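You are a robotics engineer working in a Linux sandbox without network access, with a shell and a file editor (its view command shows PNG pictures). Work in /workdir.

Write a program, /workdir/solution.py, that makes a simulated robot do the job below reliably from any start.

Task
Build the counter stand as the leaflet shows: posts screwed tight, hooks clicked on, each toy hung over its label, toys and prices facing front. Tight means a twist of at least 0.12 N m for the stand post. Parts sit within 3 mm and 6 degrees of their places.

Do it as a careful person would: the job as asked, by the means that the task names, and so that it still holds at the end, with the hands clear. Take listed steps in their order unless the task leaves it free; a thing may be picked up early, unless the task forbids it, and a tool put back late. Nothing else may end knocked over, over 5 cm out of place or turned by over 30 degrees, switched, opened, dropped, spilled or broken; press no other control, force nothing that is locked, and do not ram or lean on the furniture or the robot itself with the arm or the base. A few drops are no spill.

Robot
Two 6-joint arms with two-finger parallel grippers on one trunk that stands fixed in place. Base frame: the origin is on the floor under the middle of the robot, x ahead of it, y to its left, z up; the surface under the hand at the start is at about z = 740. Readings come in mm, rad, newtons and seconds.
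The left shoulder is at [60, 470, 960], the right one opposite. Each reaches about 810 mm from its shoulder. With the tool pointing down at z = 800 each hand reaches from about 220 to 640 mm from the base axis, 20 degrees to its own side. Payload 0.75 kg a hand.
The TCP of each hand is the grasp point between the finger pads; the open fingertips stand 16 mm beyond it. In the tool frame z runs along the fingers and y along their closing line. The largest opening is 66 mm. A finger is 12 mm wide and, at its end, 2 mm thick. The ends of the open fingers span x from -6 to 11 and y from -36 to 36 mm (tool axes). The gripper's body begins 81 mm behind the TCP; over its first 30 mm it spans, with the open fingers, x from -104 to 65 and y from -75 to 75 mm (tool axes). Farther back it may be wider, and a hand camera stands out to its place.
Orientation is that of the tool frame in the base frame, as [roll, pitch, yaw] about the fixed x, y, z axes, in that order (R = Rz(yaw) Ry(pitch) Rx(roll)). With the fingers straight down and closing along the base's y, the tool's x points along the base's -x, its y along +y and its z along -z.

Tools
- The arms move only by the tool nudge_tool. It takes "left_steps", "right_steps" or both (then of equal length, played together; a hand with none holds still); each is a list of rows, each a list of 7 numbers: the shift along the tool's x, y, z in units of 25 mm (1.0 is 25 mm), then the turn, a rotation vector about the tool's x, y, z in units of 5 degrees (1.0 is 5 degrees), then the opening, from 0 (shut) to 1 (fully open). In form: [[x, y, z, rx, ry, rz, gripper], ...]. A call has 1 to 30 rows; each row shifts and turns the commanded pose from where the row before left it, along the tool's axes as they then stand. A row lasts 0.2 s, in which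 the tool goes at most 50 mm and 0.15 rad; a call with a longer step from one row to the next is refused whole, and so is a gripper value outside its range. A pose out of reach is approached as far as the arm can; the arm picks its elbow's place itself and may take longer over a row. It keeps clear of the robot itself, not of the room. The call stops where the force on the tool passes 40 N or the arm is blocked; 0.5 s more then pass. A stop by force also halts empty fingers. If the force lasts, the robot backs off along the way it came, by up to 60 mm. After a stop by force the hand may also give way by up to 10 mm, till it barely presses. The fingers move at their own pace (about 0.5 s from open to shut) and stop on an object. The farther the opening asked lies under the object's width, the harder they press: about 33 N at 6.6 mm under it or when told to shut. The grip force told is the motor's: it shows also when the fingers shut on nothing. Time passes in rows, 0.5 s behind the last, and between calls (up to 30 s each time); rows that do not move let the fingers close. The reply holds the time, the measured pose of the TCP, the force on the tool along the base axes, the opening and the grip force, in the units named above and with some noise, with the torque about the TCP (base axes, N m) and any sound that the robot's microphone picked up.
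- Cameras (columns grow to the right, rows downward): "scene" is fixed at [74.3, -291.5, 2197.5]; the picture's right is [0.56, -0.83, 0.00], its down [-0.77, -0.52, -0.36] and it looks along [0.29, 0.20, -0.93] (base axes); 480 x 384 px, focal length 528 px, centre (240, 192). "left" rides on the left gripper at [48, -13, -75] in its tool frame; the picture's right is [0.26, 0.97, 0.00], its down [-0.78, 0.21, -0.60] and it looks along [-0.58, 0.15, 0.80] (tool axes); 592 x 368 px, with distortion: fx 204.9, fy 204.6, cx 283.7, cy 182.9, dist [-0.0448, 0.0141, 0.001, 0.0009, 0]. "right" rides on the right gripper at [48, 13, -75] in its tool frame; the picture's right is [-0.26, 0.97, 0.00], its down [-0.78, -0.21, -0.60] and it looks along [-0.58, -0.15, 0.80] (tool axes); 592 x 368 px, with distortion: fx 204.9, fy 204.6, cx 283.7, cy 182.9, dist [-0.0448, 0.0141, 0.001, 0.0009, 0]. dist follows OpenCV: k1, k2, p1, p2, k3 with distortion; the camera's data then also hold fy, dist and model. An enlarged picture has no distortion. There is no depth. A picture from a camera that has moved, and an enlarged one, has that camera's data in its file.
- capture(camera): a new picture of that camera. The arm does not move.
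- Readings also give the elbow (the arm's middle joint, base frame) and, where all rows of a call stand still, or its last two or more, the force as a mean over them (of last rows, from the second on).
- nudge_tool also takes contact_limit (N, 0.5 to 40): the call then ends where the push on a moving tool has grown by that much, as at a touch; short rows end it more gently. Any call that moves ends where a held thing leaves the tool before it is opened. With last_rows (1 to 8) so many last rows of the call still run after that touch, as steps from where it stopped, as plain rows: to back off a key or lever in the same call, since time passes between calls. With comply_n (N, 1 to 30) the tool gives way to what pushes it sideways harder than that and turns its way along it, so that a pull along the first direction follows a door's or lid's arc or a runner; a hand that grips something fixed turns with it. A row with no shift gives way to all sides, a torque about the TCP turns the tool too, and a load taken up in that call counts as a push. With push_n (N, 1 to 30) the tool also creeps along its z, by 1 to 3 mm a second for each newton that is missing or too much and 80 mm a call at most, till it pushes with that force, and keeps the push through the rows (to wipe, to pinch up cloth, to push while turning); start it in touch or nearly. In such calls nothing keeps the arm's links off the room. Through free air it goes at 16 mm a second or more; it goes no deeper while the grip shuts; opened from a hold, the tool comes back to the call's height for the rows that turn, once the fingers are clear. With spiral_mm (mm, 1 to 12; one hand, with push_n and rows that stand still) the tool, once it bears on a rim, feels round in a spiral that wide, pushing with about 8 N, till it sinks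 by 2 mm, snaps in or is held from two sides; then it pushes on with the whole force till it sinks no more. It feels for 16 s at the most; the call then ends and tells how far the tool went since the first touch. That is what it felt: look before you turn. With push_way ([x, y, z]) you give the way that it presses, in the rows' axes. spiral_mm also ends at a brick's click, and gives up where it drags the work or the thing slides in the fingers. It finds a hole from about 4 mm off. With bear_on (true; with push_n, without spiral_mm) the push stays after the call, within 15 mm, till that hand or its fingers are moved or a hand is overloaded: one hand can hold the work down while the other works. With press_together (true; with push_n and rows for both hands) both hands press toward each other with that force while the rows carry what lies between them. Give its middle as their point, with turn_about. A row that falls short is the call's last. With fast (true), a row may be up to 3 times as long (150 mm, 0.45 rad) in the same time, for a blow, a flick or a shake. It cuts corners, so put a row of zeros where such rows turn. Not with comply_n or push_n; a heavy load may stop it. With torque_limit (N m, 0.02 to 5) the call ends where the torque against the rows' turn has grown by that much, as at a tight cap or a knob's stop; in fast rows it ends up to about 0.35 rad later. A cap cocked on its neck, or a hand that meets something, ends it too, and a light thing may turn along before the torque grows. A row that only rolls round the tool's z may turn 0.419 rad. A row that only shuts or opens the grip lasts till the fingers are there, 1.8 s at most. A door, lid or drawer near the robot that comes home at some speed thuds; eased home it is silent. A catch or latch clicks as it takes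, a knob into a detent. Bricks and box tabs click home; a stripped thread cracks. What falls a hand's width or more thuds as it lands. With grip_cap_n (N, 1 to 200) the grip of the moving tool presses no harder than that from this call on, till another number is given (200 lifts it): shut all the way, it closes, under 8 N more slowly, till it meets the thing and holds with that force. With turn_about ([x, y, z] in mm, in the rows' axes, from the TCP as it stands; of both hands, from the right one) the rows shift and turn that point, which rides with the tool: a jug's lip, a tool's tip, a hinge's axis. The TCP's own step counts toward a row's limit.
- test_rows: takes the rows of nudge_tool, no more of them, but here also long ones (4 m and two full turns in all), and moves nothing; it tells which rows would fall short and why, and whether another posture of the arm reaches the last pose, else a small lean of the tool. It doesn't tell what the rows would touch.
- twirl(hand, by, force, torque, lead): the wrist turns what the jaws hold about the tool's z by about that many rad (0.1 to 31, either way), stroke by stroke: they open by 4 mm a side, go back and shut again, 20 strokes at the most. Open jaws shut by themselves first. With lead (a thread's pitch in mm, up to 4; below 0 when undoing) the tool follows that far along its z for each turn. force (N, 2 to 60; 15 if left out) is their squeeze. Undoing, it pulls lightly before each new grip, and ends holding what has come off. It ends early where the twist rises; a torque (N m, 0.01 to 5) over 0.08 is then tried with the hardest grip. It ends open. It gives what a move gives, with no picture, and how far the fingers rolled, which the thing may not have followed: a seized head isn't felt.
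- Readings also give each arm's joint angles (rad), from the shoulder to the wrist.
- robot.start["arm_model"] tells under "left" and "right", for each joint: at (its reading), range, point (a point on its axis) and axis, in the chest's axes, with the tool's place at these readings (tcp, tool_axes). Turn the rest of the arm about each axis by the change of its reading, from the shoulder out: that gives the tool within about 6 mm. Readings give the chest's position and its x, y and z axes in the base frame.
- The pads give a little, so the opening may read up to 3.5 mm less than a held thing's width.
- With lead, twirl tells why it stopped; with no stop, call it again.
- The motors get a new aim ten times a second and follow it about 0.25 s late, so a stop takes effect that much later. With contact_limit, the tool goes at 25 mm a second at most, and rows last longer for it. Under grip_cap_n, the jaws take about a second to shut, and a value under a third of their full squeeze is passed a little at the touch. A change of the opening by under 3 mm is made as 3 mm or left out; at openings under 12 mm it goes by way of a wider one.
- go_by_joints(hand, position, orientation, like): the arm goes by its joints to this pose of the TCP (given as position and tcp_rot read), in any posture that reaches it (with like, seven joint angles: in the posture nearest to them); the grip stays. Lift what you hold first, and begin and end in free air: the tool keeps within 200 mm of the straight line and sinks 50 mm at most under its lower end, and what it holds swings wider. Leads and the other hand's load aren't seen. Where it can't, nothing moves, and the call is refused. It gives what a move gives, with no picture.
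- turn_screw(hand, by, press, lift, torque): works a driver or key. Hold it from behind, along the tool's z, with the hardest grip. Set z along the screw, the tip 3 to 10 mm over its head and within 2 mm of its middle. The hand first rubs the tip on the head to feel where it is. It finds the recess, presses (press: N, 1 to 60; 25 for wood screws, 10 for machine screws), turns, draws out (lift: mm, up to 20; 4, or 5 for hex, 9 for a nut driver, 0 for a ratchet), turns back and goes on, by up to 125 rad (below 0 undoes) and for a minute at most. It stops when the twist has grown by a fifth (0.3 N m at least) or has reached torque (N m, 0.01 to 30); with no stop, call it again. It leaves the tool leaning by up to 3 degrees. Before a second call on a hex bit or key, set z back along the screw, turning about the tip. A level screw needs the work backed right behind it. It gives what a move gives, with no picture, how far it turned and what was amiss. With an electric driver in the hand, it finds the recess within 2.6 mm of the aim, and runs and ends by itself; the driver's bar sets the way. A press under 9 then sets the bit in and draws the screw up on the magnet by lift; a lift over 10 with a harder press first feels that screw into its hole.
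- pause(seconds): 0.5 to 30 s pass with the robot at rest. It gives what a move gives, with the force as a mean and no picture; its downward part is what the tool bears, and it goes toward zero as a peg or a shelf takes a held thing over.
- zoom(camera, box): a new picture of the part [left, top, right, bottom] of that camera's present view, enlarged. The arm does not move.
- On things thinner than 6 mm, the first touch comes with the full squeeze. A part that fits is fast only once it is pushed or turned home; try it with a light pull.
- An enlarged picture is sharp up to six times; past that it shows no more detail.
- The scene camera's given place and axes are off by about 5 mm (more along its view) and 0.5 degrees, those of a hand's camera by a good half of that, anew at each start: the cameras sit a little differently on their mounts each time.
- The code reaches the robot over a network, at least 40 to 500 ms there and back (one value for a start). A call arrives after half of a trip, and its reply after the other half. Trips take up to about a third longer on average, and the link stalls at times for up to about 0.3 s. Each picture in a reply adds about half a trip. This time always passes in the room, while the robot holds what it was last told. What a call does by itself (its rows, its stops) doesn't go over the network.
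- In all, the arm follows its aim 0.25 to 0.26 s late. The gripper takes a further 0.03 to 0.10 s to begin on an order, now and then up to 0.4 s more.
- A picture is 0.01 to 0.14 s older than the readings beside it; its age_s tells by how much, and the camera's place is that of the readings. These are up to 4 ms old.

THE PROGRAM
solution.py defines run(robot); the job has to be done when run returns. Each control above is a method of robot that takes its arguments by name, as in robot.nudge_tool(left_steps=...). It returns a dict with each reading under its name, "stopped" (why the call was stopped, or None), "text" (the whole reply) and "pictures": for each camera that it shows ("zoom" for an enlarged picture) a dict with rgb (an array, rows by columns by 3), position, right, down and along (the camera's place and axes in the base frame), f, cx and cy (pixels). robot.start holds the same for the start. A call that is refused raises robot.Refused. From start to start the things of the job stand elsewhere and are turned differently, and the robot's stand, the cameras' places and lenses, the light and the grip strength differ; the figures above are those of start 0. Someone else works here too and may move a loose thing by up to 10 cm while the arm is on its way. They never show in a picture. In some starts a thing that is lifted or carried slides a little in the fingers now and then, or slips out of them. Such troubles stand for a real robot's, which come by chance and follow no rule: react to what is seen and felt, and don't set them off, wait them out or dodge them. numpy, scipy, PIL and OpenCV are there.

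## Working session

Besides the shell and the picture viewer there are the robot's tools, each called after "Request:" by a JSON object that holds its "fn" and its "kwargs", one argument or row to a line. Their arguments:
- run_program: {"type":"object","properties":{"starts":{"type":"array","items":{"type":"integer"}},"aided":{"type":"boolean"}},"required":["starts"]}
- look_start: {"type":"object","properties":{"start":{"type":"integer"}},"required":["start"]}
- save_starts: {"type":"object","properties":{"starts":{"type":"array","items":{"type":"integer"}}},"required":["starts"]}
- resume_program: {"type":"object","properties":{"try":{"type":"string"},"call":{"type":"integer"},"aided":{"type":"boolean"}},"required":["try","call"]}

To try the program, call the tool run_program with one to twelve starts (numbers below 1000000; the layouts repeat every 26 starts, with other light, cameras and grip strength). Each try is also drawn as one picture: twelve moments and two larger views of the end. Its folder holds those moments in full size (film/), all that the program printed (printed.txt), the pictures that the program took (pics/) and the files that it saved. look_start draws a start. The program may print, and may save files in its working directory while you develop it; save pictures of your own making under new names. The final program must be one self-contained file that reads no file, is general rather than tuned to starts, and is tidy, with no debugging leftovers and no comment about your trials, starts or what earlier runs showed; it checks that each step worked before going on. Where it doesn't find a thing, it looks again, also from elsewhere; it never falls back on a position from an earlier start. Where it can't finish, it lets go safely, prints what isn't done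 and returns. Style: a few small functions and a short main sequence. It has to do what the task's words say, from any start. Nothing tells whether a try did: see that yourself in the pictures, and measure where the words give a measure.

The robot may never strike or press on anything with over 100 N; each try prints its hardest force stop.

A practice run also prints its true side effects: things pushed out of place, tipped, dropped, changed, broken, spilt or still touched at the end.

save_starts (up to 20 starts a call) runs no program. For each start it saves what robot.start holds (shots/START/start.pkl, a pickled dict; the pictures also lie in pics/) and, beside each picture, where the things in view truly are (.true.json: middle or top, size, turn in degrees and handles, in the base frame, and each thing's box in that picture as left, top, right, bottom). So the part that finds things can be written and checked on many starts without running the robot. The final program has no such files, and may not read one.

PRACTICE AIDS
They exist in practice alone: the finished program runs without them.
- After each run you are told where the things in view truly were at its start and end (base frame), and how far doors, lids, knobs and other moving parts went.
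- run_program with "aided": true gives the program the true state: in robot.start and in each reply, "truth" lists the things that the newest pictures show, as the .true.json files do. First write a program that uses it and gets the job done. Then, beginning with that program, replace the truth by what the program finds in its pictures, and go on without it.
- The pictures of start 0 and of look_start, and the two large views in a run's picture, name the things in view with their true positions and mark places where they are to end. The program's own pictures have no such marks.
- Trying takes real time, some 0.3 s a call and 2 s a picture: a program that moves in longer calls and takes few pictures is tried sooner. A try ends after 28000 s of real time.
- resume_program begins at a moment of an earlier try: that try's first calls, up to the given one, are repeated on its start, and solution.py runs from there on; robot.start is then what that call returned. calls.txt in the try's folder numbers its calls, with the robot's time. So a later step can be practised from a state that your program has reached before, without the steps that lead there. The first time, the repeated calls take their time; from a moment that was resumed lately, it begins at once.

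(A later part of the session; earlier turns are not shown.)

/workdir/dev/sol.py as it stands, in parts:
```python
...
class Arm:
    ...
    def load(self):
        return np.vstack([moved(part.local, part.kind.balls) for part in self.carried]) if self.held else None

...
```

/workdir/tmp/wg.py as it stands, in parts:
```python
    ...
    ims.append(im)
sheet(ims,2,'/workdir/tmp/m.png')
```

Request:
{"fn": "run_program", "kwargs": {
  "starts": [158,159,160,161,162,163,164,165,166,167,168,169]
}}

```text
start 158: the program ran to its end; ended at 3554 s after 1461 calls; force stops 0; side effects: none; picture: runs/057_start158/film.png
truly, at the start (base frame, mm): stand base middle [506.0, 27.0, 752.0], turned -100.0 degrees; hook bar middle [647.0, -58.0, 765.0], turned 90.0 degrees; yellow toy card middle [500.0, 290.0, 751.0], turned 120.0 degrees; blue toy card middle [706.0, 357.0, 751.0], turned -124.0 degrees; green toy card middle [668.0, 438.0, 751.0], turned -154.0 degrees; pink toy card middle [292.0, 450.0, 751.0], turned 145.0 degrees; price ticket holder middle [553.0, -407.0, 753.0], turned 2.0 degrees; price ticket holder middle [339.0, -171.0, 753.0], turned -11.0 degrees; price ticket holder middle [409.0, -341.0, 753.0], turned -115.0 degrees; price ticket holder middle [465.0, -315.0, 753.0], turned 90.0 degrees; header sign middle [335.0, 98.0, 770.0], turned 78.0 degrees; stand post middle [536.0, 447.0, 864.0], turned -106.0 degrees; stand post middle [515.0, 374.0, 864.0], turned -106.0 degrees; display hook middle [536.0, -226.0, 769.0], turned -89.0 degrees; display hook middle [556.0, -262.0, 782.0], turned -90.0 degrees; display hook middle [556.0, -308.0, 782.0], turned -90.0 degrees
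truly, at the end (base frame, mm): stand base middle [477.0, 51.0, 752.0], turned -90.0 degrees; hook bar middle [517.0, 51.0, 917.0], turned -90.0 degrees; yellow toy card middle [465.0, 179.0, 853.0], turned -90.0 degrees; blue toy card middle [467.0, 94.0, 853.0], turned -90.0 degrees; green toy card middle [466.0, 8.0, 853.0], turned -90.0 degrees; pink toy card middle [465.0, -77.0, 853.0], turned -89.0 degrees; price ticket holder middle [426.0, 94.0, 940.0], turned -90.0 degrees; price ticket holder middle [426.0, -77.0, 940.0], turned -89.0 degrees; price ticket holder middle [426.0, 179.0, 940.0], turned -90.0 degrees; price ticket holder middle [426.0, 9.0, 940.0], turned -89.0 degrees; header sign middle [520.0, 51.0, 977.0], turned 90.0 degrees; stand post middle [519.0, -121.0, 862.0], turned -151.0 degrees; stand post middle [520.0, 223.0, 862.0], turned -130.0 degrees; display hook middle [469.0, -77.0, 918.0], turned -89.0 degrees; display hook middle [469.0, 179.0, 918.0], turned -90.0 degrees; display hook middle [469.0, 94.0, 918.0], turned -90.0 degrees
Mishap: the fingers missed the toy card
The stand is built.

start 159: the program ran to its end; ended at 3549 s after 1681 calls; force stops 1, the hardest at 40 N; side effects: none; picture: runs/057_start159/film.png
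truly, at the start (base frame, mm): stand base middle [465.0, 136.0, 752.0], turned -91.0 degrees; hook bar middle [359.0, 88.0, 765.0], turned -90.0 degrees; yellow toy card middle [256.0, 591.0, 751.0], turned 138.0 degrees; blue toy card middle [417.0, 537.0, 751.0], turned 5.0 degrees; green toy card middle [716.0, 150.0, 751.0], turned 2.0 degrees; pink toy card middle [681.0, 248.0, 752.0], turned 34.0 degrees; price ticket holder middle [335.0, -316.0, 753.0], turned -76.0 degrees; price ticket holder middle [458.0, -401.0, 753.0], turned -1.0 degrees; price ticket holder middle [277.0, -339.0, 753.0], turned 132.0 degrees; price ticket holder middle [492.0, -108.0, 753.0], turned -97.0 degrees; header sign middle [302.0, -56.0, 770.0], turned 93.0 degrees; stand post middle [570.0, 479.0, 864.0], turned -101.0 degrees; stand post middle [555.0, 404.0, 864.0], turned -101.0 degrees; display hook middle [502.0, -177.0, 782.0], turned -90.0 degrees; display hook middle [503.0, -223.0, 782.0], turned -90.0 degrees; display hook middle [503.0, -269.0, 782.0], turned -90.0 degrees
truly, at the end (base frame, mm): stand base middle [460.0, 137.0, 752.0], turned -92.0 degrees; hook bar middle [500.0, 135.0, 917.0], turned -92.0 degrees; yellow toy card middle [453.0, 265.0, 853.0], turned -92.0 degrees; blue toy card middle [452.0, 180.0, 853.0], turned -93.0 degrees; green toy card middle [445.0, 95.0, 853.0], turned -92.0 degrees; pink toy card middle [441.0, 10.0, 853.0], turned -92.0 degrees; price ticket holder middle [407.0, 97.0, 940.0], turned -92.0 degrees; price ticket holder middle [403.0, 12.0, 940.0], turned -92.0 degrees; price ticket holder middle [414.0, 267.0, 940.0], turned -92.0 degrees; price ticket holder middle [411.0, 181.0, 940.0], turned -93.0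 degrees; header sign middle [501.0, 135.0, 977.0], turned 88.0 degrees; stand post middle [494.0, -36.0, 862.0], turned -95.0 degrees; stand post middle [509.0, 307.0, 862.0], turned -111.0 degrees; display hook middle [457.0, 265.0, 918.0], turned -92.0 degrees; display hook middle [453.0, 180.0, 918.0], turned -92.0 degrees; display hook middle [449.0, 95.0, 918.0], turned -92.0 degrees
Mishap: the cards do not come apart
Mishap: the hook does not click on
The stand is built.

start 160: the program ran to its end; ended at 2953 s after 1405 calls; force stops 0; side effects: none; picture: runs/057_start160/film.png
truly, at the start (base frame, mm): stand base middle [490.0, -7.0, 752.0], turned -100.0 degrees; hook bar middle [326.0, -54.0, 765.0], turned -90.0 degrees; yellow toy card middle [559.0, 502.0, 751.0], turned 169.0 degrees; blue toy card middle [444.0, 488.0, 751.0], turned 174.0 degrees; green toy card middle [700.0, 289.0, 751.0], turned -99.0 degrees; pink toy card middle [309.0, 528.0, 751.0], turned 42.0 degrees; price ticket holder middle [224.0, 23.0, 753.0], turned 97.0 degrees; price ticket holder middle [315.0, -485.0, 753.0], turned -156.0 degrees; price ticket holder middle [347.0, -405.0, 753.0], turned 25.0 degrees; price ticket holder middle [285.0, -290.0, 753.0], turned -158.0 degrees; header sign middle [276.0, -28.0, 770.0], turned -89.0 degrees; stand post middle [498.0, 325.0, 864.0], turned -73.0 degrees; stand post middle [520.0, 253.0, 864.0], turned -73.0 degrees; display hook middle [497.0, -318.0, 782.0], turned -76.0 degrees; display hook middle [509.0, -362.0, 782.0], turned -76.0 degrees; display hook middle [520.0, -407.0, 782.0], turned -76.0 degrees
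truly, at the end (base frame, mm): stand base middle [487.0, -6.0, 752.0], turned -100.0 degrees; hook bar middle [527.0, -13.0, 917.0], turned -100.0 degrees; yellow toy card middle [499.0, 122.0, 853.0], turned -101.0 degrees; blue toy card middle [485.0, 38.0, 853.0], turned -100.0 degrees; green toy card middle [468.0, -46.0, 853.0], turned -100.0 degrees; pink toy card middle [452.0, -129.0, 853.0], turned -100.0 degrees; price ticket holder middle [429.0, -40.0, 940.0], turned -100.0 degrees; price ticket holder middle [445.0, 46.0, 940.0], turned -100.0 degrees; price ticket holder middle [415.0, -122.0, 940.0], turned -100.0 degrees; price ticket holder middle [460.0, 128.0, 940.0], turned -100.0 degrees; header sign middle [529.0, -13.0, 977.0], turned -100.0 degrees; stand post middle [498.0, -182.0, 862.0], turned 45.0 degrees; stand post middle [559.0, 156.0, 862.0], turned -103.0 degrees; display hook middle [502.0, 121.0, 918.0], turned -100.0 degrees; display hook middle [486.0, 38.0, 918.0], turned -100.0 degrees; display hook middle [471.0, -46.0, 918.0], turned -100.0 degrees
Mishap: stopped in row 19 (right hand): the held thing left the tool; the commanded pose is now the measured one
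Mishap: the toy card is not where it was
The stand is built.

start 161: the program ran to its end; ended at 3412 s after 1730 calls; force stops 0; side effects: none; picture: runs/057_start161/film.png
truly, at the start (base frame, mm): stand base middle [525.0, 50.0, 752.0], turned -90.0 degrees; hook bar middle [410.0, 50.0, 765.0], turned -90.0 degrees; yellow toy card middle [592.0, 489.0, 751.0], turned -10.0 degrees; blue toy card middle [269.0, 470.0, 751.0], turned 88.0 degrees; green toy card middle [666.0, 324.0, 751.0], turned 69.0 degrees; pink toy card middle [458.0, 490.0, 755.0], turned -112.0 degrees; price ticket holder middle [285.0, -294.0, 753.0], turned -50.0 degrees; price ticket holder middle [463.0, -347.0, 753.0], turned -50.0 degrees; price ticket holder middle [454.0, -262.0, 753.0], turned 33.0 degrees; price ticket holder middle [274.0, -98.0, 753.0], turned -94.0 degrees; header sign middle [322.0, 50.0, 770.0], turned -90.0 degrees; stand post middle [585.0, 413.0, 864.0], turned -90.0 degrees; stand post middle [585.0, 337.0, 864.0], turned -90.0 degrees; display hook middle [587.0, -162.0, 750.0], turned 164.0 degrees; display hook middle [556.0, -262.0, 782.0], turned -90.0 degrees; display hook middle [556.0, -308.0, 782.0], turned -90.0 degrees
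truly, at the end (base frame, mm): stand base middle [498.0, 49.0, 752.0], turned -83.0 degrees; hook bar middle [538.0, 53.0, 917.0], turned -83.0 degrees; yellow toy card middle [473.0, 174.0, 853.0], turned -83.0 degrees; blue toy card middle [481.0, 89.0, 853.0], turned -84.0 degrees; green toy card middle [491.0, 5.0, 853.0], turned -83.0 degrees; pink toy card middle [500.0, -80.0, 853.0], turned -82.0 degrees; price ticket holder middle [433.0, 170.0, 940.0], turned -83.0 degrees; price ticket holder middle [441.0, 85.0, 940.0], turned -83.0 degrees; price ticket holder middle [462.0, -85.0, 940.0], turned -83.0 degrees; price ticket holder middle [451.0, 0.0, 940.0], turned -83.0 degrees; header sign middle [350.0, 96.0, 750.0], turned -81.0 degrees; stand post middle [560.0, -117.0, 862.0], turned 122.0 degrees; stand post middle [519.0, 224.0, 862.0], turned -99.0 degrees; display hook middle [495.0, 5.0, 918.0], turned -83.0 degrees; display hook middle [474.0, 174.0, 917.0], turned -83.0 degrees; display hook middle [485.0, 90.0, 917.0], turned -83.0 degrees
Mishap: the toy card is not where it was
Mishap: stopped in row 14 (left hand): the held thing left the tool; the commanded pose is now the measured one
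Mishap: the header does not sit in its seat
Mishap: no hand gets at the header
Mishap: no hand gets at the header
Mishap: no hand gets at the header
Mishap: no hand gets at the header
Mishap: no hand gets at the header
Mishap: the price holder does not sit in its seat
Not done: header

start 162: the program ran to its end; ended at 2807 s after 1467 calls; force stops 0; side effects: none; picture: runs/057_start162/film.png
truly, at the start (base frame, mm): stand base middle [525.0, 50.0, 752.0], turned -90.0 degrees; hook bar middle [413.0, 42.0, 765.0], turned -91.0 degrees; yellow toy card middle [478.0, 576.0, 751.0], turned -65.0 degrees; blue toy card middle [713.0, 204.0, 751.0], turned -3.0 degrees; green toy card middle [303.0, 307.0, 754.0], turned -58.0 degrees; pink toy card middle [503.0, 432.0, 751.0], turned -144.0 degrees; price ticket holder middle [458.0, -408.0, 753.0], turned 38.0 degrees; price ticket holder middle [329.0, -414.0, 753.0], turned 89.0 degrees; price ticket holder middle [333.0, -194.0, 753.0], turned 16.0 degrees; price ticket holder middle [335.0, -113.0, 753.0], turned -117.0 degrees; header sign middle [278.0, 42.0, 770.0], turned 92.0 degrees; stand post middle [621.0, 397.0, 864.0], turned -93.0 degrees; stand post middle [618.0, 321.0, 864.0], turned -93.0 degrees; display hook middle [655.0, -156.0, 762.0], turned -125.0 degrees; display hook middle [609.0, -233.0, 782.0], turned -118.0 degrees; display hook middle [588.0, -274.0, 782.0], turned -118.0 degrees
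truly, at the end (base frame, mm): stand base middle [500.0, 56.0, 752.0], turned -84.0 degrees; hook bar middle [539.0, 61.0, 917.0], turned -84.0 degrees; yellow toy card middle [472.0, 182.0, 853.0], turned -84.0 degrees; blue toy card middle [483.0, 97.0, 853.0], turned -84.0 degrees; green toy card middle [493.0, 13.0, 853.0], turned -83.0 degrees; pink toy card middle [503.0, -72.0, 853.0], turned -82.0 degrees; price ticket holder middle [453.0, 8.0, 940.0], turned -83.0 degrees; price ticket holder middle [435.0, 177.0, 940.0], turned -84.0 degrees; price ticket holder middle [463.0, -76.0, 940.0], turned -83.0 degrees; price ticket holder middle [443.0, 93.0, 940.0], turned -83.0 degrees; header sign middle [541.0, 61.0, 977.0], turned 96.0 degrees; stand post middle [561.0, -110.0, 862.0], turned 132.0 degrees; stand post middle [522.0, 232.0, 862.0], turned 180.0 degrees; display hook middle [496.0, 13.0, 918.0], turned -83.0 degrees; display hook middle [477.0, 182.0, 918.0], turned -84.0 degrees; display hook middle [487.0, 98.0, 918.0], turned -84.0 degrees
The stand is built.

start 163: the program ran to its end; ended at 3334 s after 1545 calls; force stops 0; side effects: none; picture: runs/057_start163/film.png
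truly, at the start (base frame, mm): stand base middle [475.0, 60.0, 752.0], turned -90.0 degrees; hook bar middle [371.0, -45.0, 765.0], turned 88.0 degrees; yellow toy card middle [687.0, 131.0, 751.0], turned -165.0 degrees; blue toy card middle [642.0, 87.0, 752.0], turned 106.0 degrees; green toy card middle [454.0, 361.0, 751.0], turned 93.0 degrees; pink toy card middle [664.0, 364.0, 751.0], turned 135.0 degrees; price ticket holder middle [332.0, -284.0, 753.0], turned -108.0 degrees; price ticket holder middle [423.0, -469.0, 753.0], turned -61.0 degrees; price ticket holder middle [592.0, -273.0, 753.0], turned 85.0 degrees; price ticket holder middle [376.0, -323.0, 753.0], turned 92.0 degrees; header sign middle [265.0, 25.0, 770.0], turned -86.0 degrees; stand post middle [535.0, 413.0, 864.0], turned -90.0 degrees; stand post middle [535.0, 337.0, 864.0], turned -90.0 degrees; display hook middle [469.0, -243.0, 782.0], turned -76.0 degrees; display hook middle [480.0, -288.0, 782.0], turned -76.0 degrees; display hook middle [491.0, -333.0, 782.0], turned -76.0 degrees
truly, at the end (base frame, mm): stand base middle [476.0, 60.0, 752.0], turned -90.0 degrees; hook bar middle [516.0, 60.0, 917.0], turned -90.0 degrees; yellow toy card middle [464.0, 188.0, 853.0], turned -90.0 degrees; blue toy card middle [464.0, 103.0, 853.0], turned -90.0 degrees; green toy card middle [464.0, 18.0, 853.0], turned -90.0 degrees; pink toy card middle [463.0, -68.0, 853.0], turned -89.0 degrees; price ticket holder middle [424.0, 187.0, 940.0], turned -90.0 degrees; price ticket holder middle [425.0, -68.0, 940.0], turned -89.0 degrees; price ticket holder middle [425.0, 18.0, 940.0], turned -90.0 degrees; price ticket holder middle [425.0, 102.0, 940.0], turned -89.0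 degrees; header sign middle [518.0, 61.0, 977.0], turned -90.0 degrees; stand post middle [519.0, -112.0, 862.0], turned 156.0 degrees; stand post middle [517.0, 232.0, 862.0], turned 169.0 degrees; display hook middle [467.0, 188.0, 918.0], turned -90.0 degrees; display hook middle [468.0, 103.0, 917.0], turned -89.0 degrees; display hook middle [468.0, 18.0, 917.0], turned -90.0 degrees
Mishap: the hook does not click on
Mishap: the hook does not click on
Mishap: the toy card is not where it was
The stand is built.

start 164: the program ran to its end; ended at 2743 s after 1478 calls; force stops 0; side effects: none; picture: runs/057_start164/film.png
truly, at the start (base frame, mm): stand base middle [546.0, 38.0, 752.0], turned -96.0 degrees; hook bar middle [421.0, 69.0, 765.0], turned -93.0 degrees; yellow toy card middle [407.0, 473.0, 800.0], turned 45.0 degrees; blue toy card middle [754.0, 346.0, 751.0], turned -171.0 degrees; green toy card middle [627.0, 489.0, 751.0], turned 169.0 degrees; pink toy card middle [275.0, 181.0, 751.0], turned -175.0 degrees; price ticket holder middle [352.0, -198.0, 753.0], turned 176.0 degrees; price ticket holder middle [436.0, -184.0, 753.0], turned -95.0 degrees; price ticket holder middle [423.0, -321.0, 753.0], turned 43.0 degrees; price ticket holder middle [368.0, -442.0, 753.0], turned -164.0 degrees; header sign middle [351.0, 64.0, 770.0], turned -87.0 degrees; stand post middle [609.0, 358.0, 864.0], turned -87.0 degrees; stand post middle [613.0, 282.0, 864.0], turned -87.0 degrees; display hook middle [576.0, -204.0, 782.0], turned -90.0 degrees; display hook middle [576.0, -250.0, 782.0], turned -90.0 degrees; display hook middle [576.0, -296.0, 782.0], turned -90.0 degrees
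truly, at the end (base frame, mm): stand base middle [490.0, 51.0, 752.0], turned -81.0 degrees; hook bar middle [529.0, 57.0, 917.0], turned -81.0 degrees; yellow toy card middle [458.0, 175.0, 853.0], turned -81.0 degrees; blue toy card middle [473.0, 92.0, 853.0], turned -82.0 degrees; green toy card middle [484.0, 7.0, 853.0], turned -81.0 degrees; pink toy card middle [497.0, -77.0, 853.0], turned -82.0 degrees; price ticket holder middle [420.0, 169.0, 940.0], turned -81.0 degrees; price ticket holder middle [433.0, 85.0, 940.0], turned -81.0 degrees; price ticket holder middle [446.0, 2.0, 940.0], turned -81.0 degrees; price ticket holder middle [458.0, -82.0, 940.0], turned -81.0 degrees; header sign middle [532.0, 57.0, 977.0], turned -81.0 degrees; stand post middle [557.0, -113.0, 862.0], turned 75.0 degrees; stand post middle [505.0, 227.0, 862.0], turned -83.0 degrees; display hook middle [462.0, 176.0, 918.0], turned -81.0 degrees; display hook middle [475.0, 92.0, 918.0], turned -81.0 degrees; display hook middle [488.0, 8.0, 918.0], turned -81.0 degrees
The stand is built.

start 165: the program ran to its end; ended at 2202 s after 1222 calls; force stops 1, the hardest at 40 N; side effects: ps bar is still touched; picture: runs/057_start165/film.png
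truly, at the start (base frame, mm): stand base middle [522.0, 50.0, 752.0], turned -89.0 degrees; hook bar middle [410.0, 50.0, 765.0], turned -90.0 degrees; yellow toy card middle [355.0, 254.0, 754.0], turned -63.0 degrees; blue toy card middle [582.0, 369.0, 751.0], turned 117.0 degrees; green toy card middle [279.0, 280.0, 758.0], turned 103.0 degrees; pink toy card middle [369.0, 559.0, 751.0], turned -16.0 degrees; price ticket holder middle [652.0, -329.0, 753.0], turned 177.0 degrees; price ticket holder middle [308.0, -421.0, 753.0], turned -13.0 degrees; price ticket holder middle [475.0, -440.0, 753.0], turned 22.0 degrees; price ticket holder middle [383.0, -329.0, 753.0], turned -68.0 degrees; header sign middle [325.0, -44.0, 770.0], turned -97.0 degrees; stand post middle [697.0, 342.0, 864.0], turned -67.0 degrees; stand post middle [727.0, 272.0, 864.0], turned -67.0 degrees; display hook middle [519.0, -207.0, 782.0], turned -77.0 degrees; display hook middle [530.0, -251.0, 782.0], turned -77.0 degrees; display hook middle [540.0, -296.0, 782.0], turned -77.0 degrees
truly, at the end (base frame, mm): stand base middle [359.0, 23.0, 808.0], turned -70.0 degrees; hook bar middle [203.0, -32.0, 844.0], turned -70.0 degrees; yellow toy card middle [341.0, 270.0, 751.0], turned -67.0 degrees; blue toy card middle [582.0, 369.0, 751.0], turned 117.0 degrees; green toy card middle [629.0, 598.0, 751.0], turned 78.0 degrees; pink toy card middle [369.0, 559.0, 751.0], turned -16.0 degrees; price ticket holder middle [652.0, -329.0, 753.0], turned 177.0 degrees; price ticket holder middle [308.0, -421.0, 753.0], turned -13.0 degrees; price ticket holder middle [475.0, -440.0, 753.0], turned 22.0 degrees; price ticket holder middle [383.0, -329.0, 753.0], turned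 -68.0 degrees; header sign middle [295.0, -61.0, 770.0], turned -85.0 degrees; stand post middle [312.0, -176.0, 848.0], turned 109.0 degrees; stand post middle [197.0, 148.0, 848.0], turned -71.0 degrees; display hook middle [519.0, -207.0, 782.0], turned -77.0 degrees; display hook middle [530.0, -251.0, 782.0], turned -77.0 degrees; display hook middle [540.0, -296.0, 782.0], turned -77.0 degrees
Mishap: stopped in row 12 (right hand): the arm was blocked; the commanded pose is now the measured one
Mishap: stopped in row 7 (right hand): the arm was blocked; the commanded pose is now the measured one
Mishap: stopped in row 6 (right hand): the arm was blocked (hand on something outside); the commanded pose is now the measured one
Mishap: the base is nowhere to be seen
Mishap: the base is nowhere to be seen
Mishap: the base is nowhere to be seen
Mishap: the base is nowhere to be seen
Not done: bar, hook, hook, hook, hook, toy card, toy card, toy card, toy card, price holder, price holder, price holder, price holder, header

start 166: the program ran to its end; ended at 2712 s after 1359 calls; force stops 0; side effects: none; picture: runs/057_start166/film.png
truly, at the start (base frame, mm): stand base middle [516.0, 35.0, 752.0], turned -87.0 degrees; hook bar middle [410.0, 50.0, 765.0], turned -90.0 degrees; yellow toy card middle [556.0, 314.0, 751.0], turned -174.0 degrees; blue toy card middle [327.0, 393.0, 757.0], turned 48.0 degrees; green toy card middle [309.0, 219.0, 751.0], turned -74.0 degrees; pink toy card middle [510.0, 476.0, 751.0], turned -171.0 degrees; price ticket holder middle [404.0, -424.0, 753.0], turned -71.0 degrees; price ticket holder middle [485.0, -242.0, 753.0], turned -83.0 degrees; price ticket holder middle [664.0, -141.0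, 753.0], turned -124.0 degrees; price ticket holder middle [387.0, -202.0, 753.0], turned -3.0 degrees; header sign middle [308.0, -14.0, 770.0], turned -84.0 degrees; stand post middle [653.0, 439.0, 864.0], turned -79.0 degrees; stand post middle [668.0, 364.0, 864.0], turned -79.0 degrees; display hook middle [556.0, -216.0, 782.0], turned -90.0 degrees; display hook middle [556.0, -262.0, 782.0], turned -90.0 degrees; display hook middle [556.0, -308.0, 782.0], turned -90.0 degrees
truly, at the end (base frame, mm): stand base middle [492.0, 41.0, 752.0], turned -80.0 degrees; hook bar middle [531.0, 48.0, 917.0], turned -80.0 degrees; yellow toy card middle [458.0, 164.0, 853.0], turned -80.0 degrees; blue toy card middle [474.0, 80.0, 853.0], turned -80.0 degrees; green toy card middle [487.0, -4.0, 853.0], turned -79.0 degrees; pink toy card middle [502.0, -87.0, 853.0], turned -80.0 degrees; price ticket holder middle [420.0, 156.0, 940.0], turned -80.0 degrees; price ticket holder middle [449.0, -12.0, 940.0], turned -79.0 degrees; price ticket holder middle [464.0, -94.0, 940.0], turned -79.0 degrees; price ticket holder middle [434.0, 73.0, 940.0], turned -80.0 degrees; header sign middle [534.0, 48.0, 977.0], turned -80.0 degrees; stand post middle [563.0, -121.0, 862.0], turned 39.0 degrees; stand post middle [503.0, 217.0, 862.0], turned -158.0 degrees; display hook middle [461.0, 165.0, 918.0], turned -80.0 degrees; display hook middle [476.0, 81.0, 918.0], turned -80.0 degrees; display hook middle [491.0, -4.0, 918.0], turned -79.0 degrees
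The stand is built.

start 167: the program ran to its end; ended at 2827 s after 1282 calls; force stops 0; side effects: none; picture: runs/057_start167/film.png
truly, at the start (base frame, mm): stand base middle [475.0, 100.0, 752.0], turned -90.0 degrees; hook bar middle [366.0, 72.0, 765.0], turned 90.0 degrees; yellow toy card middle [648.0, 200.0, 751.0], turned -7.0 degrees; blue toy card middle [435.0, 450.0, 751.0], turned -55.0 degrees; green toy card middle [486.0, 575.0, 751.0], turned -154.0 degrees; pink toy card middle [267.0, 567.0, 751.0], turned -63.0 degrees; price ticket holder middle [399.0, -429.0, 753.0], turned 118.0 degrees; price ticket holder middle [264.0, -131.0, 753.0], turned -86.0 degrees; price ticket holder middle [413.0, -337.0, 753.0], turned -2.0 degrees; price ticket holder middle [416.0, -231.0, 753.0], turned -166.0 degrees; header sign middle [304.0, 126.0, 770.0], turned -91.0 degrees; stand post middle [602.0, 472.0, 864.0], turned -111.0 degrees; stand post middle [574.0, 401.0, 864.0], turned -111.0 degrees; display hook middle [592.0, -154.0, 782.0], turned -96.0 degrees; display hook middle [587.0, -200.0, 782.0], turned -96.0 degrees; display hook middle [582.0, -246.0, 782.0], turned -96.0 degrees
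truly, at the end (base frame, mm): stand base middle [473.0, 100.0, 752.0], turned -90.0 degrees; hook bar middle [513.0, 100.0, 917.0], turned -90.0 degrees; yellow toy card middle [463.0, 228.0, 853.0], turned -90.0 degrees; blue toy card middle [461.0, 142.0, 853.0], turned -90.0 degrees; green toy card middle [460.0, 58.0, 853.0], turned -91.0 degrees; pink toy card middle [461.0, -27.0, 853.0], turned -90.0 degrees; price ticket holder middle [423.0, 229.0, 940.0], turned -90.0 degrees; price ticket holder middle [422.0, 58.0, 940.0], turned -90.0 degrees; price ticket holder middle [422.0, 143.0, 940.0], turned -90.0 degrees; price ticket holder middle [422.0, -27.0, 940.0], turned -90.0 degrees; header sign middle [516.0, 99.0, 977.0], turned 90.0 degrees; stand post middle [515.0, -72.0, 862.0], turned 170.0 degrees; stand post middle [516.0, 272.0, 862.0], turned 131.0 degrees; display hook middle [465.0, 228.0, 918.0], turned -91.0 degrees; display hook middle [465.0, 143.0, 918.0], turned -90.0 degrees; display hook middle [465.0, 58.0, 918.0], turned -90.0 degrees
The stand is built.

start 168: the program ran to its end; ended at 3300 s after 1708 calls; force stops 0; side effects: ps card holder was pushed out of place; picture: runs/057_start168/film.png
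truly, at the start (base frame, mm): stand base middle [541.0, 55.0, 752.0], turned -19.0 degrees; hook bar middle [288.0, 44.0, 765.0], turned 95.0 degrees; yellow toy card middle [536.0, 269.0, 751.0], turned -9.0 degrees; blue toy card middle [431.0, 329.0, 751.0], turned 119.0 degrees; green toy card middle [242.0, 515.0, 754.0], turned -169.0 degrees; pink toy card middle [329.0, 441.0, 751.0], turned -85.0 degrees; price ticket holder middle [446.0, -157.0, 753.0], turned -70.0 degrees; price ticket holder middle [367.0, -119.0, 753.0], turned -35.0 degrees; price ticket holder middle [328.0, -224.0, 753.0], turned 105.0 degrees; price ticket holder middle [243.0, -215.0, 753.0], turned 82.0 degrees; header sign middle [218.0, 100.0, 770.0], turned -90.0 degrees; stand post middle [480.0, 447.0, 864.0], turned -82.0 degrees; stand post middle [491.0, 371.0, 864.0], turned -82.0 degrees; display hook middle [473.0, -230.0, 782.0], turned -88.0 degrees; display hook middle [475.0, -276.0, 782.0], turned -88.0 degrees; display hook middle [477.0, -322.0, 782.0], turned -88.0 degrees
truly, at the end (base frame, mm): stand base middle [506.0, 75.0, 752.0], turned -83.0 degrees; hook bar middle [546.0, 80.0, 917.0], turned -83.0 degrees; yellow toy card middle [480.0, 200.0, 853.0], turned -83.0 degrees; blue toy card middle [490.0, 116.0, 853.0], turned -83.0 degrees; green toy card middle [499.0, 31.0, 853.0], turned -84.0 degrees; pink toy card middle [509.0, -53.0, 853.0], turned -83.0 degrees; price ticket holder middle [450.0, 111.0, 940.0], turned -83.0 degrees; price ticket holder middle [440.0, 195.0, 940.0], turned -82.0 degrees; price ticket holder middle [460.0, 27.0, 940.0], turned -83.0 degrees; price ticket holder middle [471.0, -57.0, 940.0], turned -83.0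 degrees; header sign middle [548.0, 80.0, 977.0], turned -83.0 degrees; stand post middle [568.0, -91.0, 862.0], turned 157.0 degrees; stand post middle [527.0, 251.0, 862.0], turned -102.0 degrees; display hook middle [482.0, 200.0, 918.0], turned -83.0 degrees; display hook middle [492.0, 116.0, 918.0], turned -83.0 degrees; display hook middle [503.0, 32.0, 918.0], turned -83.0 degrees
Mishap: the fingers lose the post
Mishap: the toy card is not where it was
The stand is built.

start 169: the program ran to its end; ended at 2736 s after 1429 calls; force stops 0; side effects: none; picture: runs/057_start169/film.png
truly, at the start (base frame, mm): stand base middle [544.0, -32.0, 752.0], turned -89.0 degrees; hook bar middle [410.0, 29.0, 765.0], turned 90.0 degrees; yellow toy card middle [576.0, 170.0, 761.0], turned -17.0 degrees; blue toy card middle [303.0, 379.0, 771.0], turned 110.0 degrees; green toy card middle [539.0, 480.0, 751.0], turned 67.0 degrees; pink toy card middle [472.0, 313.0, 751.0], turned 143.0 degrees; price ticket holder middle [447.0, -452.0, 753.0], turned 179.0 degrees; price ticket holder middle [288.0, -499.0, 753.0], turned 15.0 degrees; price ticket holder middle [348.0, -229.0, 753.0], turned -39.0 degrees; price ticket holder middle [276.0, -346.0, 753.0], turned -15.0 degrees; header sign middle [334.0, -1.0, 770.0], turned -94.0 degrees; stand post middle [599.0, 359.0, 864.0], turned -51.0 degrees; stand post middle [647.0, 300.0, 864.0], turned -51.0 degrees; display hook middle [506.0, -266.0, 782.0], turned -90.0 degrees; display hook middle [506.0, -312.0, 782.0], turned -90.0 degrees; display hook middle [506.0, -358.0, 782.0], turned -90.0 degrees
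truly, at the end (base frame, mm): stand base middle [506.0, 66.0, 752.0], turned -84.0 degrees; hook bar middle [546.0, 71.0, 917.0], turned -84.0 degrees; yellow toy card middle [480.0, 192.0, 853.0], turned -91.0 degrees; blue toy card middle [491.0, 108.0, 853.0], turned -84.0 degrees; green toy card middle [500.0, 23.0, 853.0], turned -83.0 degrees; pink toy card middle [502.0, -63.0, 853.0], turned -82.0 degrees; price ticket holder middle [460.0, 19.0, 940.0], turned -84.0 degrees; price ticket holder middle [470.0, -66.0, 940.0], turned -83.0 degrees; price ticket holder middle [442.0, 187.0, 940.0], turned -84.0 degrees; price ticket holder middle [451.0, 103.0, 940.0], turned -84.0 degrees; header sign middle [549.0, 71.0, 977.0], turned -84.0 degrees; stand post middle [567.0, -100.0, 862.0], turned -165.0 degrees; stand post middle [529.0, 242.0, 862.0], turned -143.0 degrees; display hook middle [484.0, 192.0, 917.0], turned -84.0 degrees; display hook middle [493.0, 108.0, 917.0], turned -84.0 degrees; display hook middle [502.0, 23.0, 918.0], turned -84.0 degrees
Mishap: the hook does not click on
Mishap: the toy card is not where it was
Mishap: the left hand is held up
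Mishap: stopped in row 19 (right hand): the arm was blocked; the commanded pose is now the measured one
Mishap: the base does not come along
Mishap: the base is not where it was
The stand is built.
```

```bash
cd /workdir; ls runs/057_start165 runs/057_start165/film; cat runs/057_start165/printed.txt; grep -n -B1 -A1 go_by runs/057_start165/calls.txt | head -40; cat runs/057_start165/pics/$(ls runs/057_start165/pics | grep json | sed -n 300p); cat mont.py
```

```text
runs/057_start165:
calls.txt
film
film.png
pics
printed.txt
solution.py

runs/057_start165/film:
00_0s.png
01_54s.png
02_99s.png
03_190s.png
04_318s.png
05_527s.png
06_739s.png
07_1018s.png
08_1254s.png
09_1545s.png
10_1816s.png
11_2202s.png
Mishap: stopped in row 12 (right hand): the arm was blocked; the commanded pose is now the measured one
Mishap: stopped in row 7 (right hand): the arm was blocked; the commanded pose is now the measured one
Mishap: stopped in row 6 (right hand): the arm was blocked (hand on something outside); the commanded pose is now the measured one
Mishap: the base is nowhere to be seen
Mishap: the base is nowhere to be seen
Mishap: the base is nowhere to be seen
Mishap: the base is nowhere to be seen
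Not done: bar, hook, hook, hook, hook, toy card, toy card, toy card, toy card, price holder, price holder, price holder, price holder, header
2-2 4.9 s nudge_tool
3:3 5.7 s go_by_joints
4-4 10.4 s nudge_tool
5:5 11.2 s go_by_joints
6-6 15.9 s nudge_tool
--
663-663 1411.8 s nudge_tool
664:664 1412.7 s go_by_joints
665-665 1414.7 s nudge_tool
666:666 1415.6 s go_by_joints
667-667 1417.7 s nudge_tool
--
670-670 1418.4 s zoom
671:671 1419.5 s go_by_joints
672-672 1421.3 s nudge_tool
673:673 1422.2 s go_by_joints
674-674 1424.2 s nudge_tool
675:675 1425.1 s go_by_joints
676-676 1427.0 s nudge_tool
677:677 1427.8 s go_by_joints
678-678 1429.7 s nudge_tool
679:679 1430.7 s go_by_joints
680-680 1432.7 s nudge_tool
681:681 1433.6 s go_by_joints
682-682 1435.4 s nudge_tool
683:683 1436.3 s go_by_joints
684-684 1438.1 s nudge_tool
685:685 1438.9 s go_by_joints
686-686 1440.9 s nudge_tool
687:687 1441.8 s go_by_joints
688-688 1446.7 s nudge_tool
{"position": [254.7, 453.3, 953.6], "right": [0.8269, 0.5147, -0.2266], "down": [0.3846, -0.2237, 0.8956], "along": [0.4103, -0.8276, -0.3829], "f": 348.4, "cx": 315.0, "cy": 326.9, "age_s": 0.121}import sys, cv2, numpy as np
def mont(files,out,cols,scale=1):
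    ims=[cv2.imread(f) for f in files]
    h=max(i.shape[0] for i in ims); w=max(i.shape[1] for i in ims)
    rows=(len(ims)+cols-1)//cols
    M=np.zeros((rows*h,cols*w,3),np.uint8)
    for k,i in enumerate(ims):
        M[k//cols*h:k//cols*h+i.shape[0],k%cols*w:k%cols*w+i.shape[1]]=i
    if scale!=1: M=cv2.resize(M,None,fx=scale,fy=scale,interpolation=cv2.INTER_CUBIC if scale>1 else cv2.INTER_AREA)
    cv2.imwrite(out,M)
if __name__=='__main__':
    mont(sys.argv[4:],sys.argv[1],int(sys.argv[2]),float(sys.argv[3]))
```

View /workdir/runs/057_start165/film.png

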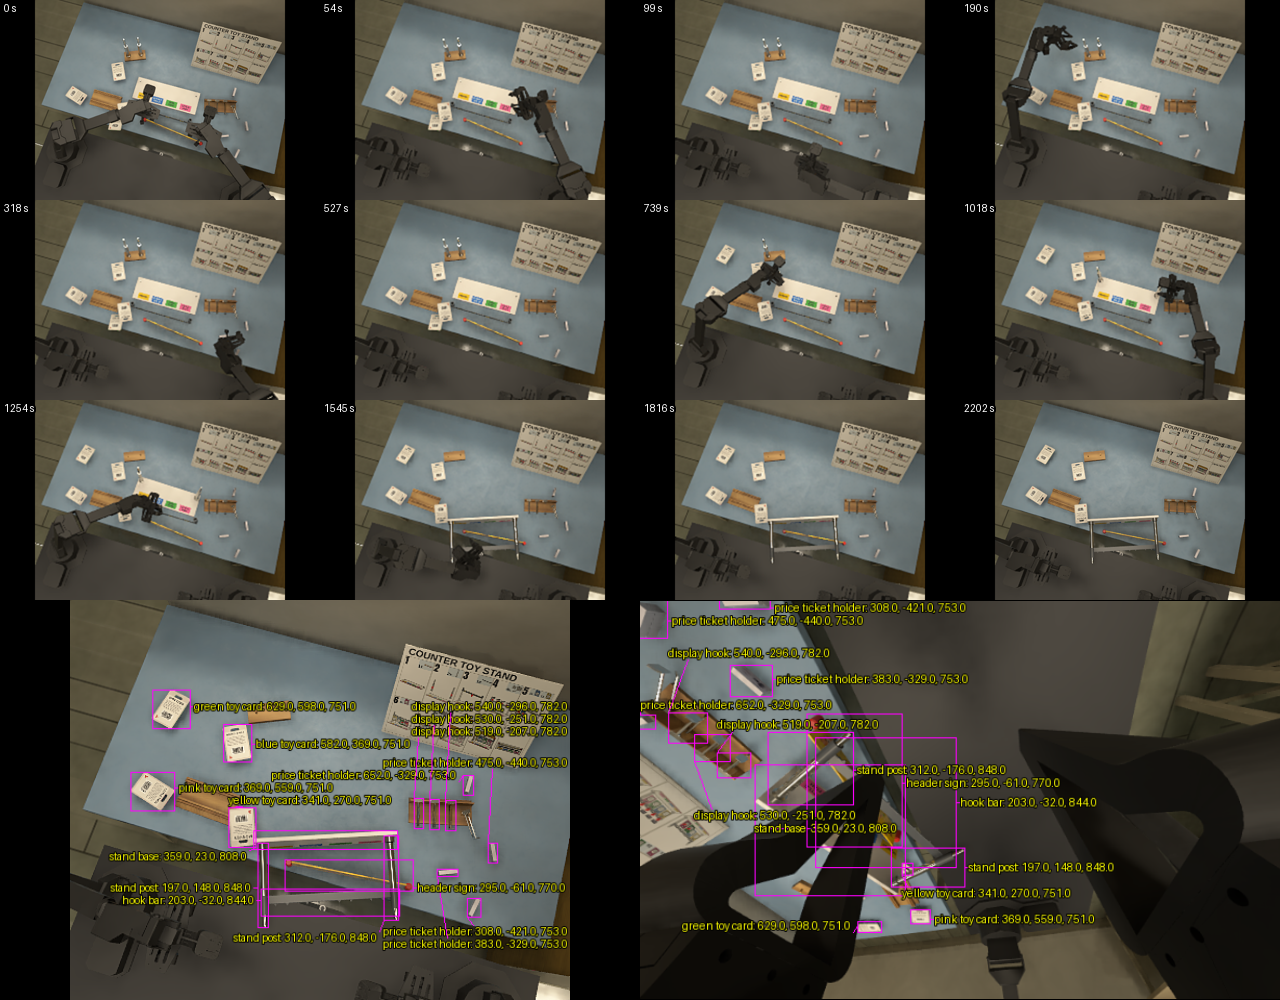

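```bash
cd /workdir; cat > pm <<'E'
#!/usr/bin/env python
# usage: pm RUN from-to ...  montage of the run's own pictures (env C cols, W width)
import sys,glob,json,cv2,os,numpy as np
d='/workdir/runs/'+sys.argv[1]; ims=[]; W=int(os.environ.get('W',400)); C=int(os.environ.get('C',4)); H=int(W*0.66)
for r in sys.argv[2:]:
    a,b=map(int,(r+'-'+r).split('-')[:2])
    for n in range(a,b+1):
        for f in glob.glob(d+'/pics/%03d_zoom.png'%n):
            j=json.load(open(f[:-3]+'json')); im=cv2.imread(f); k=min(W/im.shape[1],H/im.shape[0]); im=cv2.resize(im,None,fx=k,fy=k,interpolation=cv2.INTER_AREA)
            o=np.zeros((H+1,W+1,3),'u1'); o[:im.shape[0],:im.shape[1]]=im
            cv2.putText(o,'%d %s'%(n,np.round(j['position']).astype(int)),(2,14),0,0.5,(0,255,255),1,cv2.LINE_AA); ims.append(o)
ims=ims[:int(os.environ.get('N',20))]; ims+= [0*ims[0]]*(-len(ims)%C)
cv2.imwrite('/workdir/tmp/m.png',np.vstack([np.hstack(ims[i:i+C]) for i in range(0,len(ims),C)]))
E
chmod +x pm; awk '$1>=600&&$1<=664{printf "%s:%s:%s ",$1,int($2),substr($4,1,1)}' runs/057_start165/calls.txt; ./pm 057_start165 634-670
```

```text
600:1336:z 601:1337:z 602:1337:z 603:1337:z 604:1339:n 605:1341:n 606:1341:z 607:1341:z 608:1342:z 609:1342:z 610:1342:z 611:1342:z 612:1344:n 613:1347:n 614:1347:z 615:1347:z 616:1351:n 617:1351:z 618:1351:z 619:1354:n 620:1354:z 621:1355:z 622:1357:n 623:1358:n 624:1363:n 625:1365:n 626:1369:n 627:1370:z 628:1370:z 629:1370:z 630:1370:z 631:1371:z 632:1371:z 633:1371:z 634:1373:n 635:1375:n 636:1377:n 637:1377:z 638:1377:z 639:1377:z 640:1378:z 641:1378:z 642:1378:z 643:1380:n 644:1383:n 645:1383:z 646:1383:z 647:1386:n 648:1386:z 649:1387:z 650:1390:n 651:1390:z 652:1390:z 653:1393:n 654:1393:z 655:1394:z 656:1397:n 657:1397:z 658:1397:z 659:1399:n 660:1402:n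 661:1405:n 662:1407:n 663:1411:n 664:1412:g 
```

View /workdir/tmp/m.png

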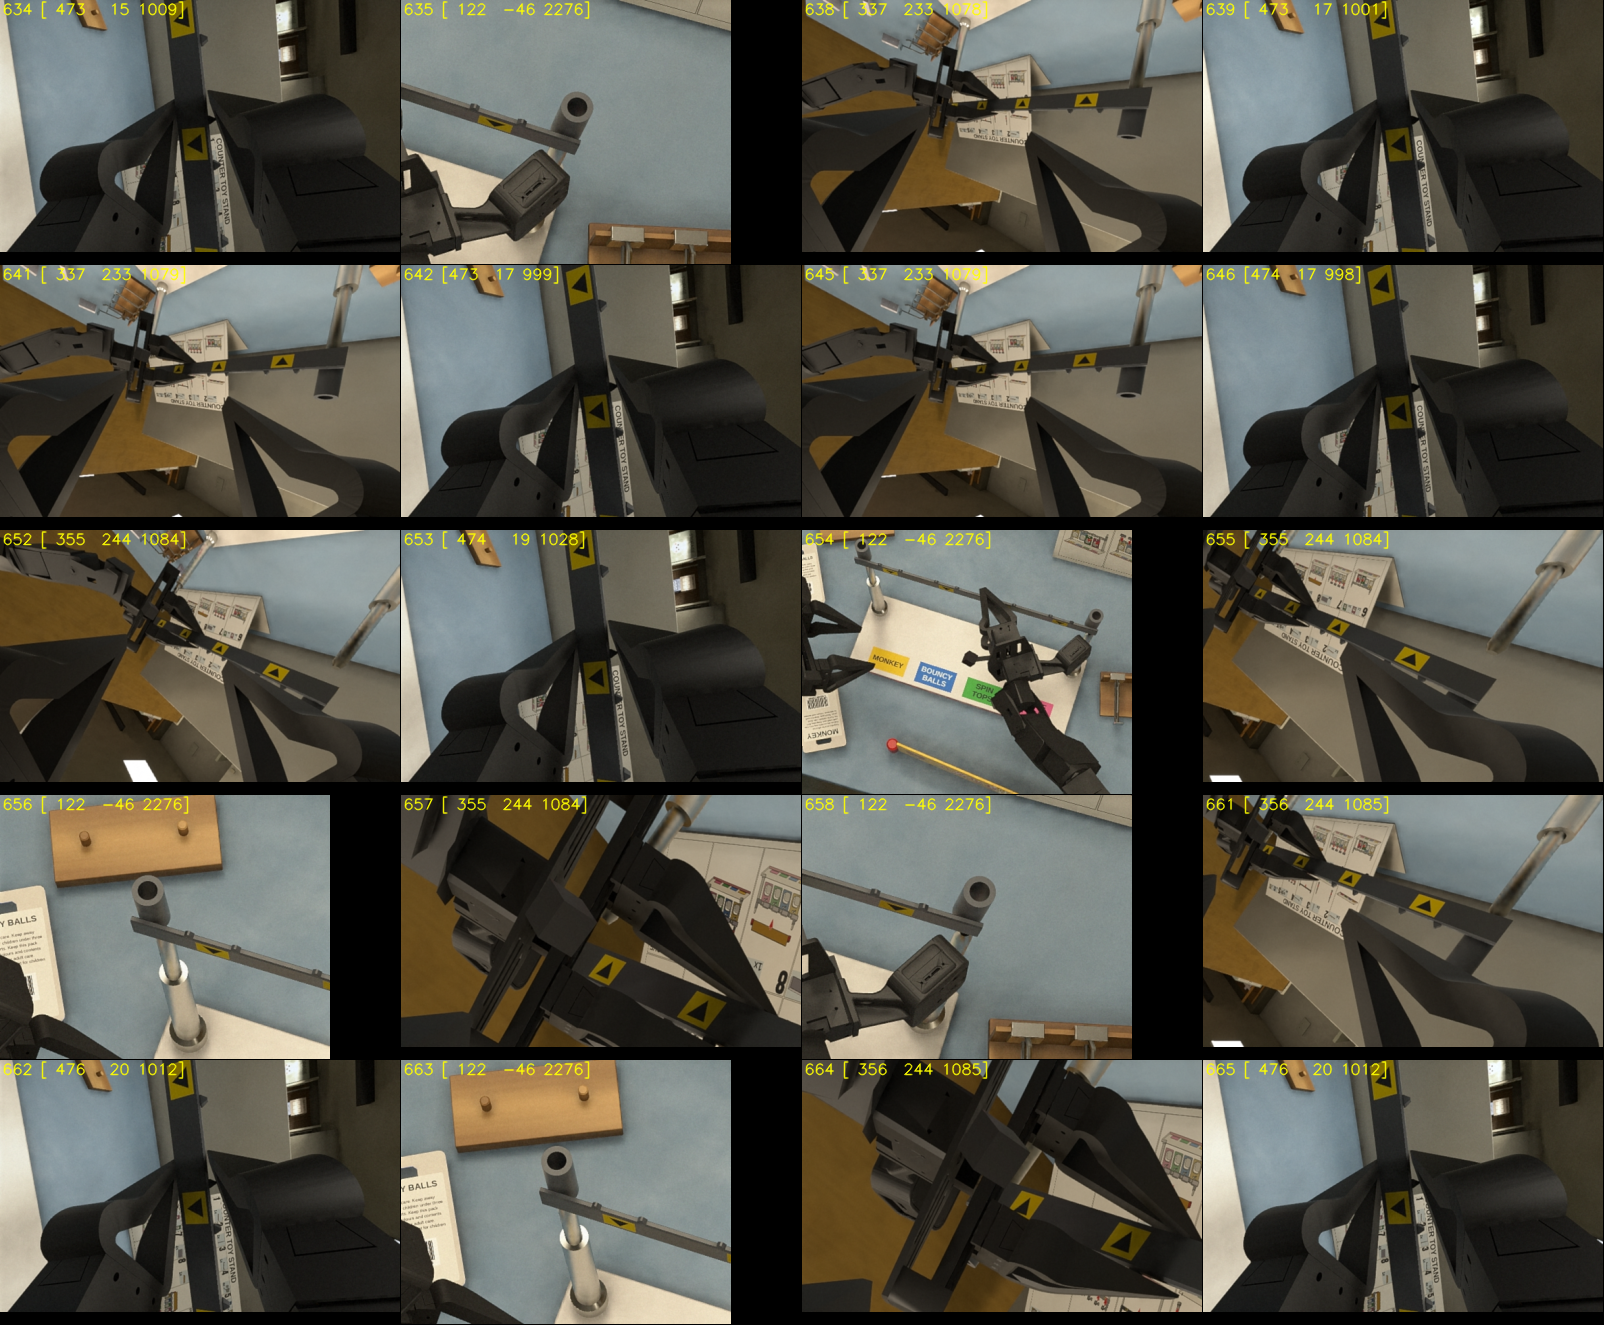

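```bash
cd /workdir; ls runs/057_start165/pics | grep png | sort -n | awk -F_ '$1>=600&&$1<=760{printf "%s ",$1}'; echo; awk '$1>=560&&$1<=600{printf "%s:%s ",$1,substr($4,1,1)}' runs/057_start165/calls.txt; ./pm 057_start165 667-680 696-735
```

```text
601 602 606 608 619 620 621 622 623 624 625 630 631 632 633 634 635 638 639 641 642 645 646 652 653 654 655 656 657 658 661 662 663 664 665 666 669 670 672 673 675 676 682 683 684 685 686 687 688 692 693 694 695 696 697 700 701 703 704 707 708 710 711 713 714 724 725 726 745 746 747 748 749 750 751 752 753 754 755 756 757 758 759 
560:n 561:n 562:n 563:n 564:n 565:z 566:z 567:z 568:z 569:z 570:z 571:z 572:n 573:n 574:n 575:n 576:z 577:z 578:z 579:z 580:z 581:z 582:n 583:n 584:z 585:z 586:n 587:z 588:z 589:n 590:z 591:z 592:n 593:n 594:n 595:n 596:n 597:z 598:z 599:z 600:z 
```

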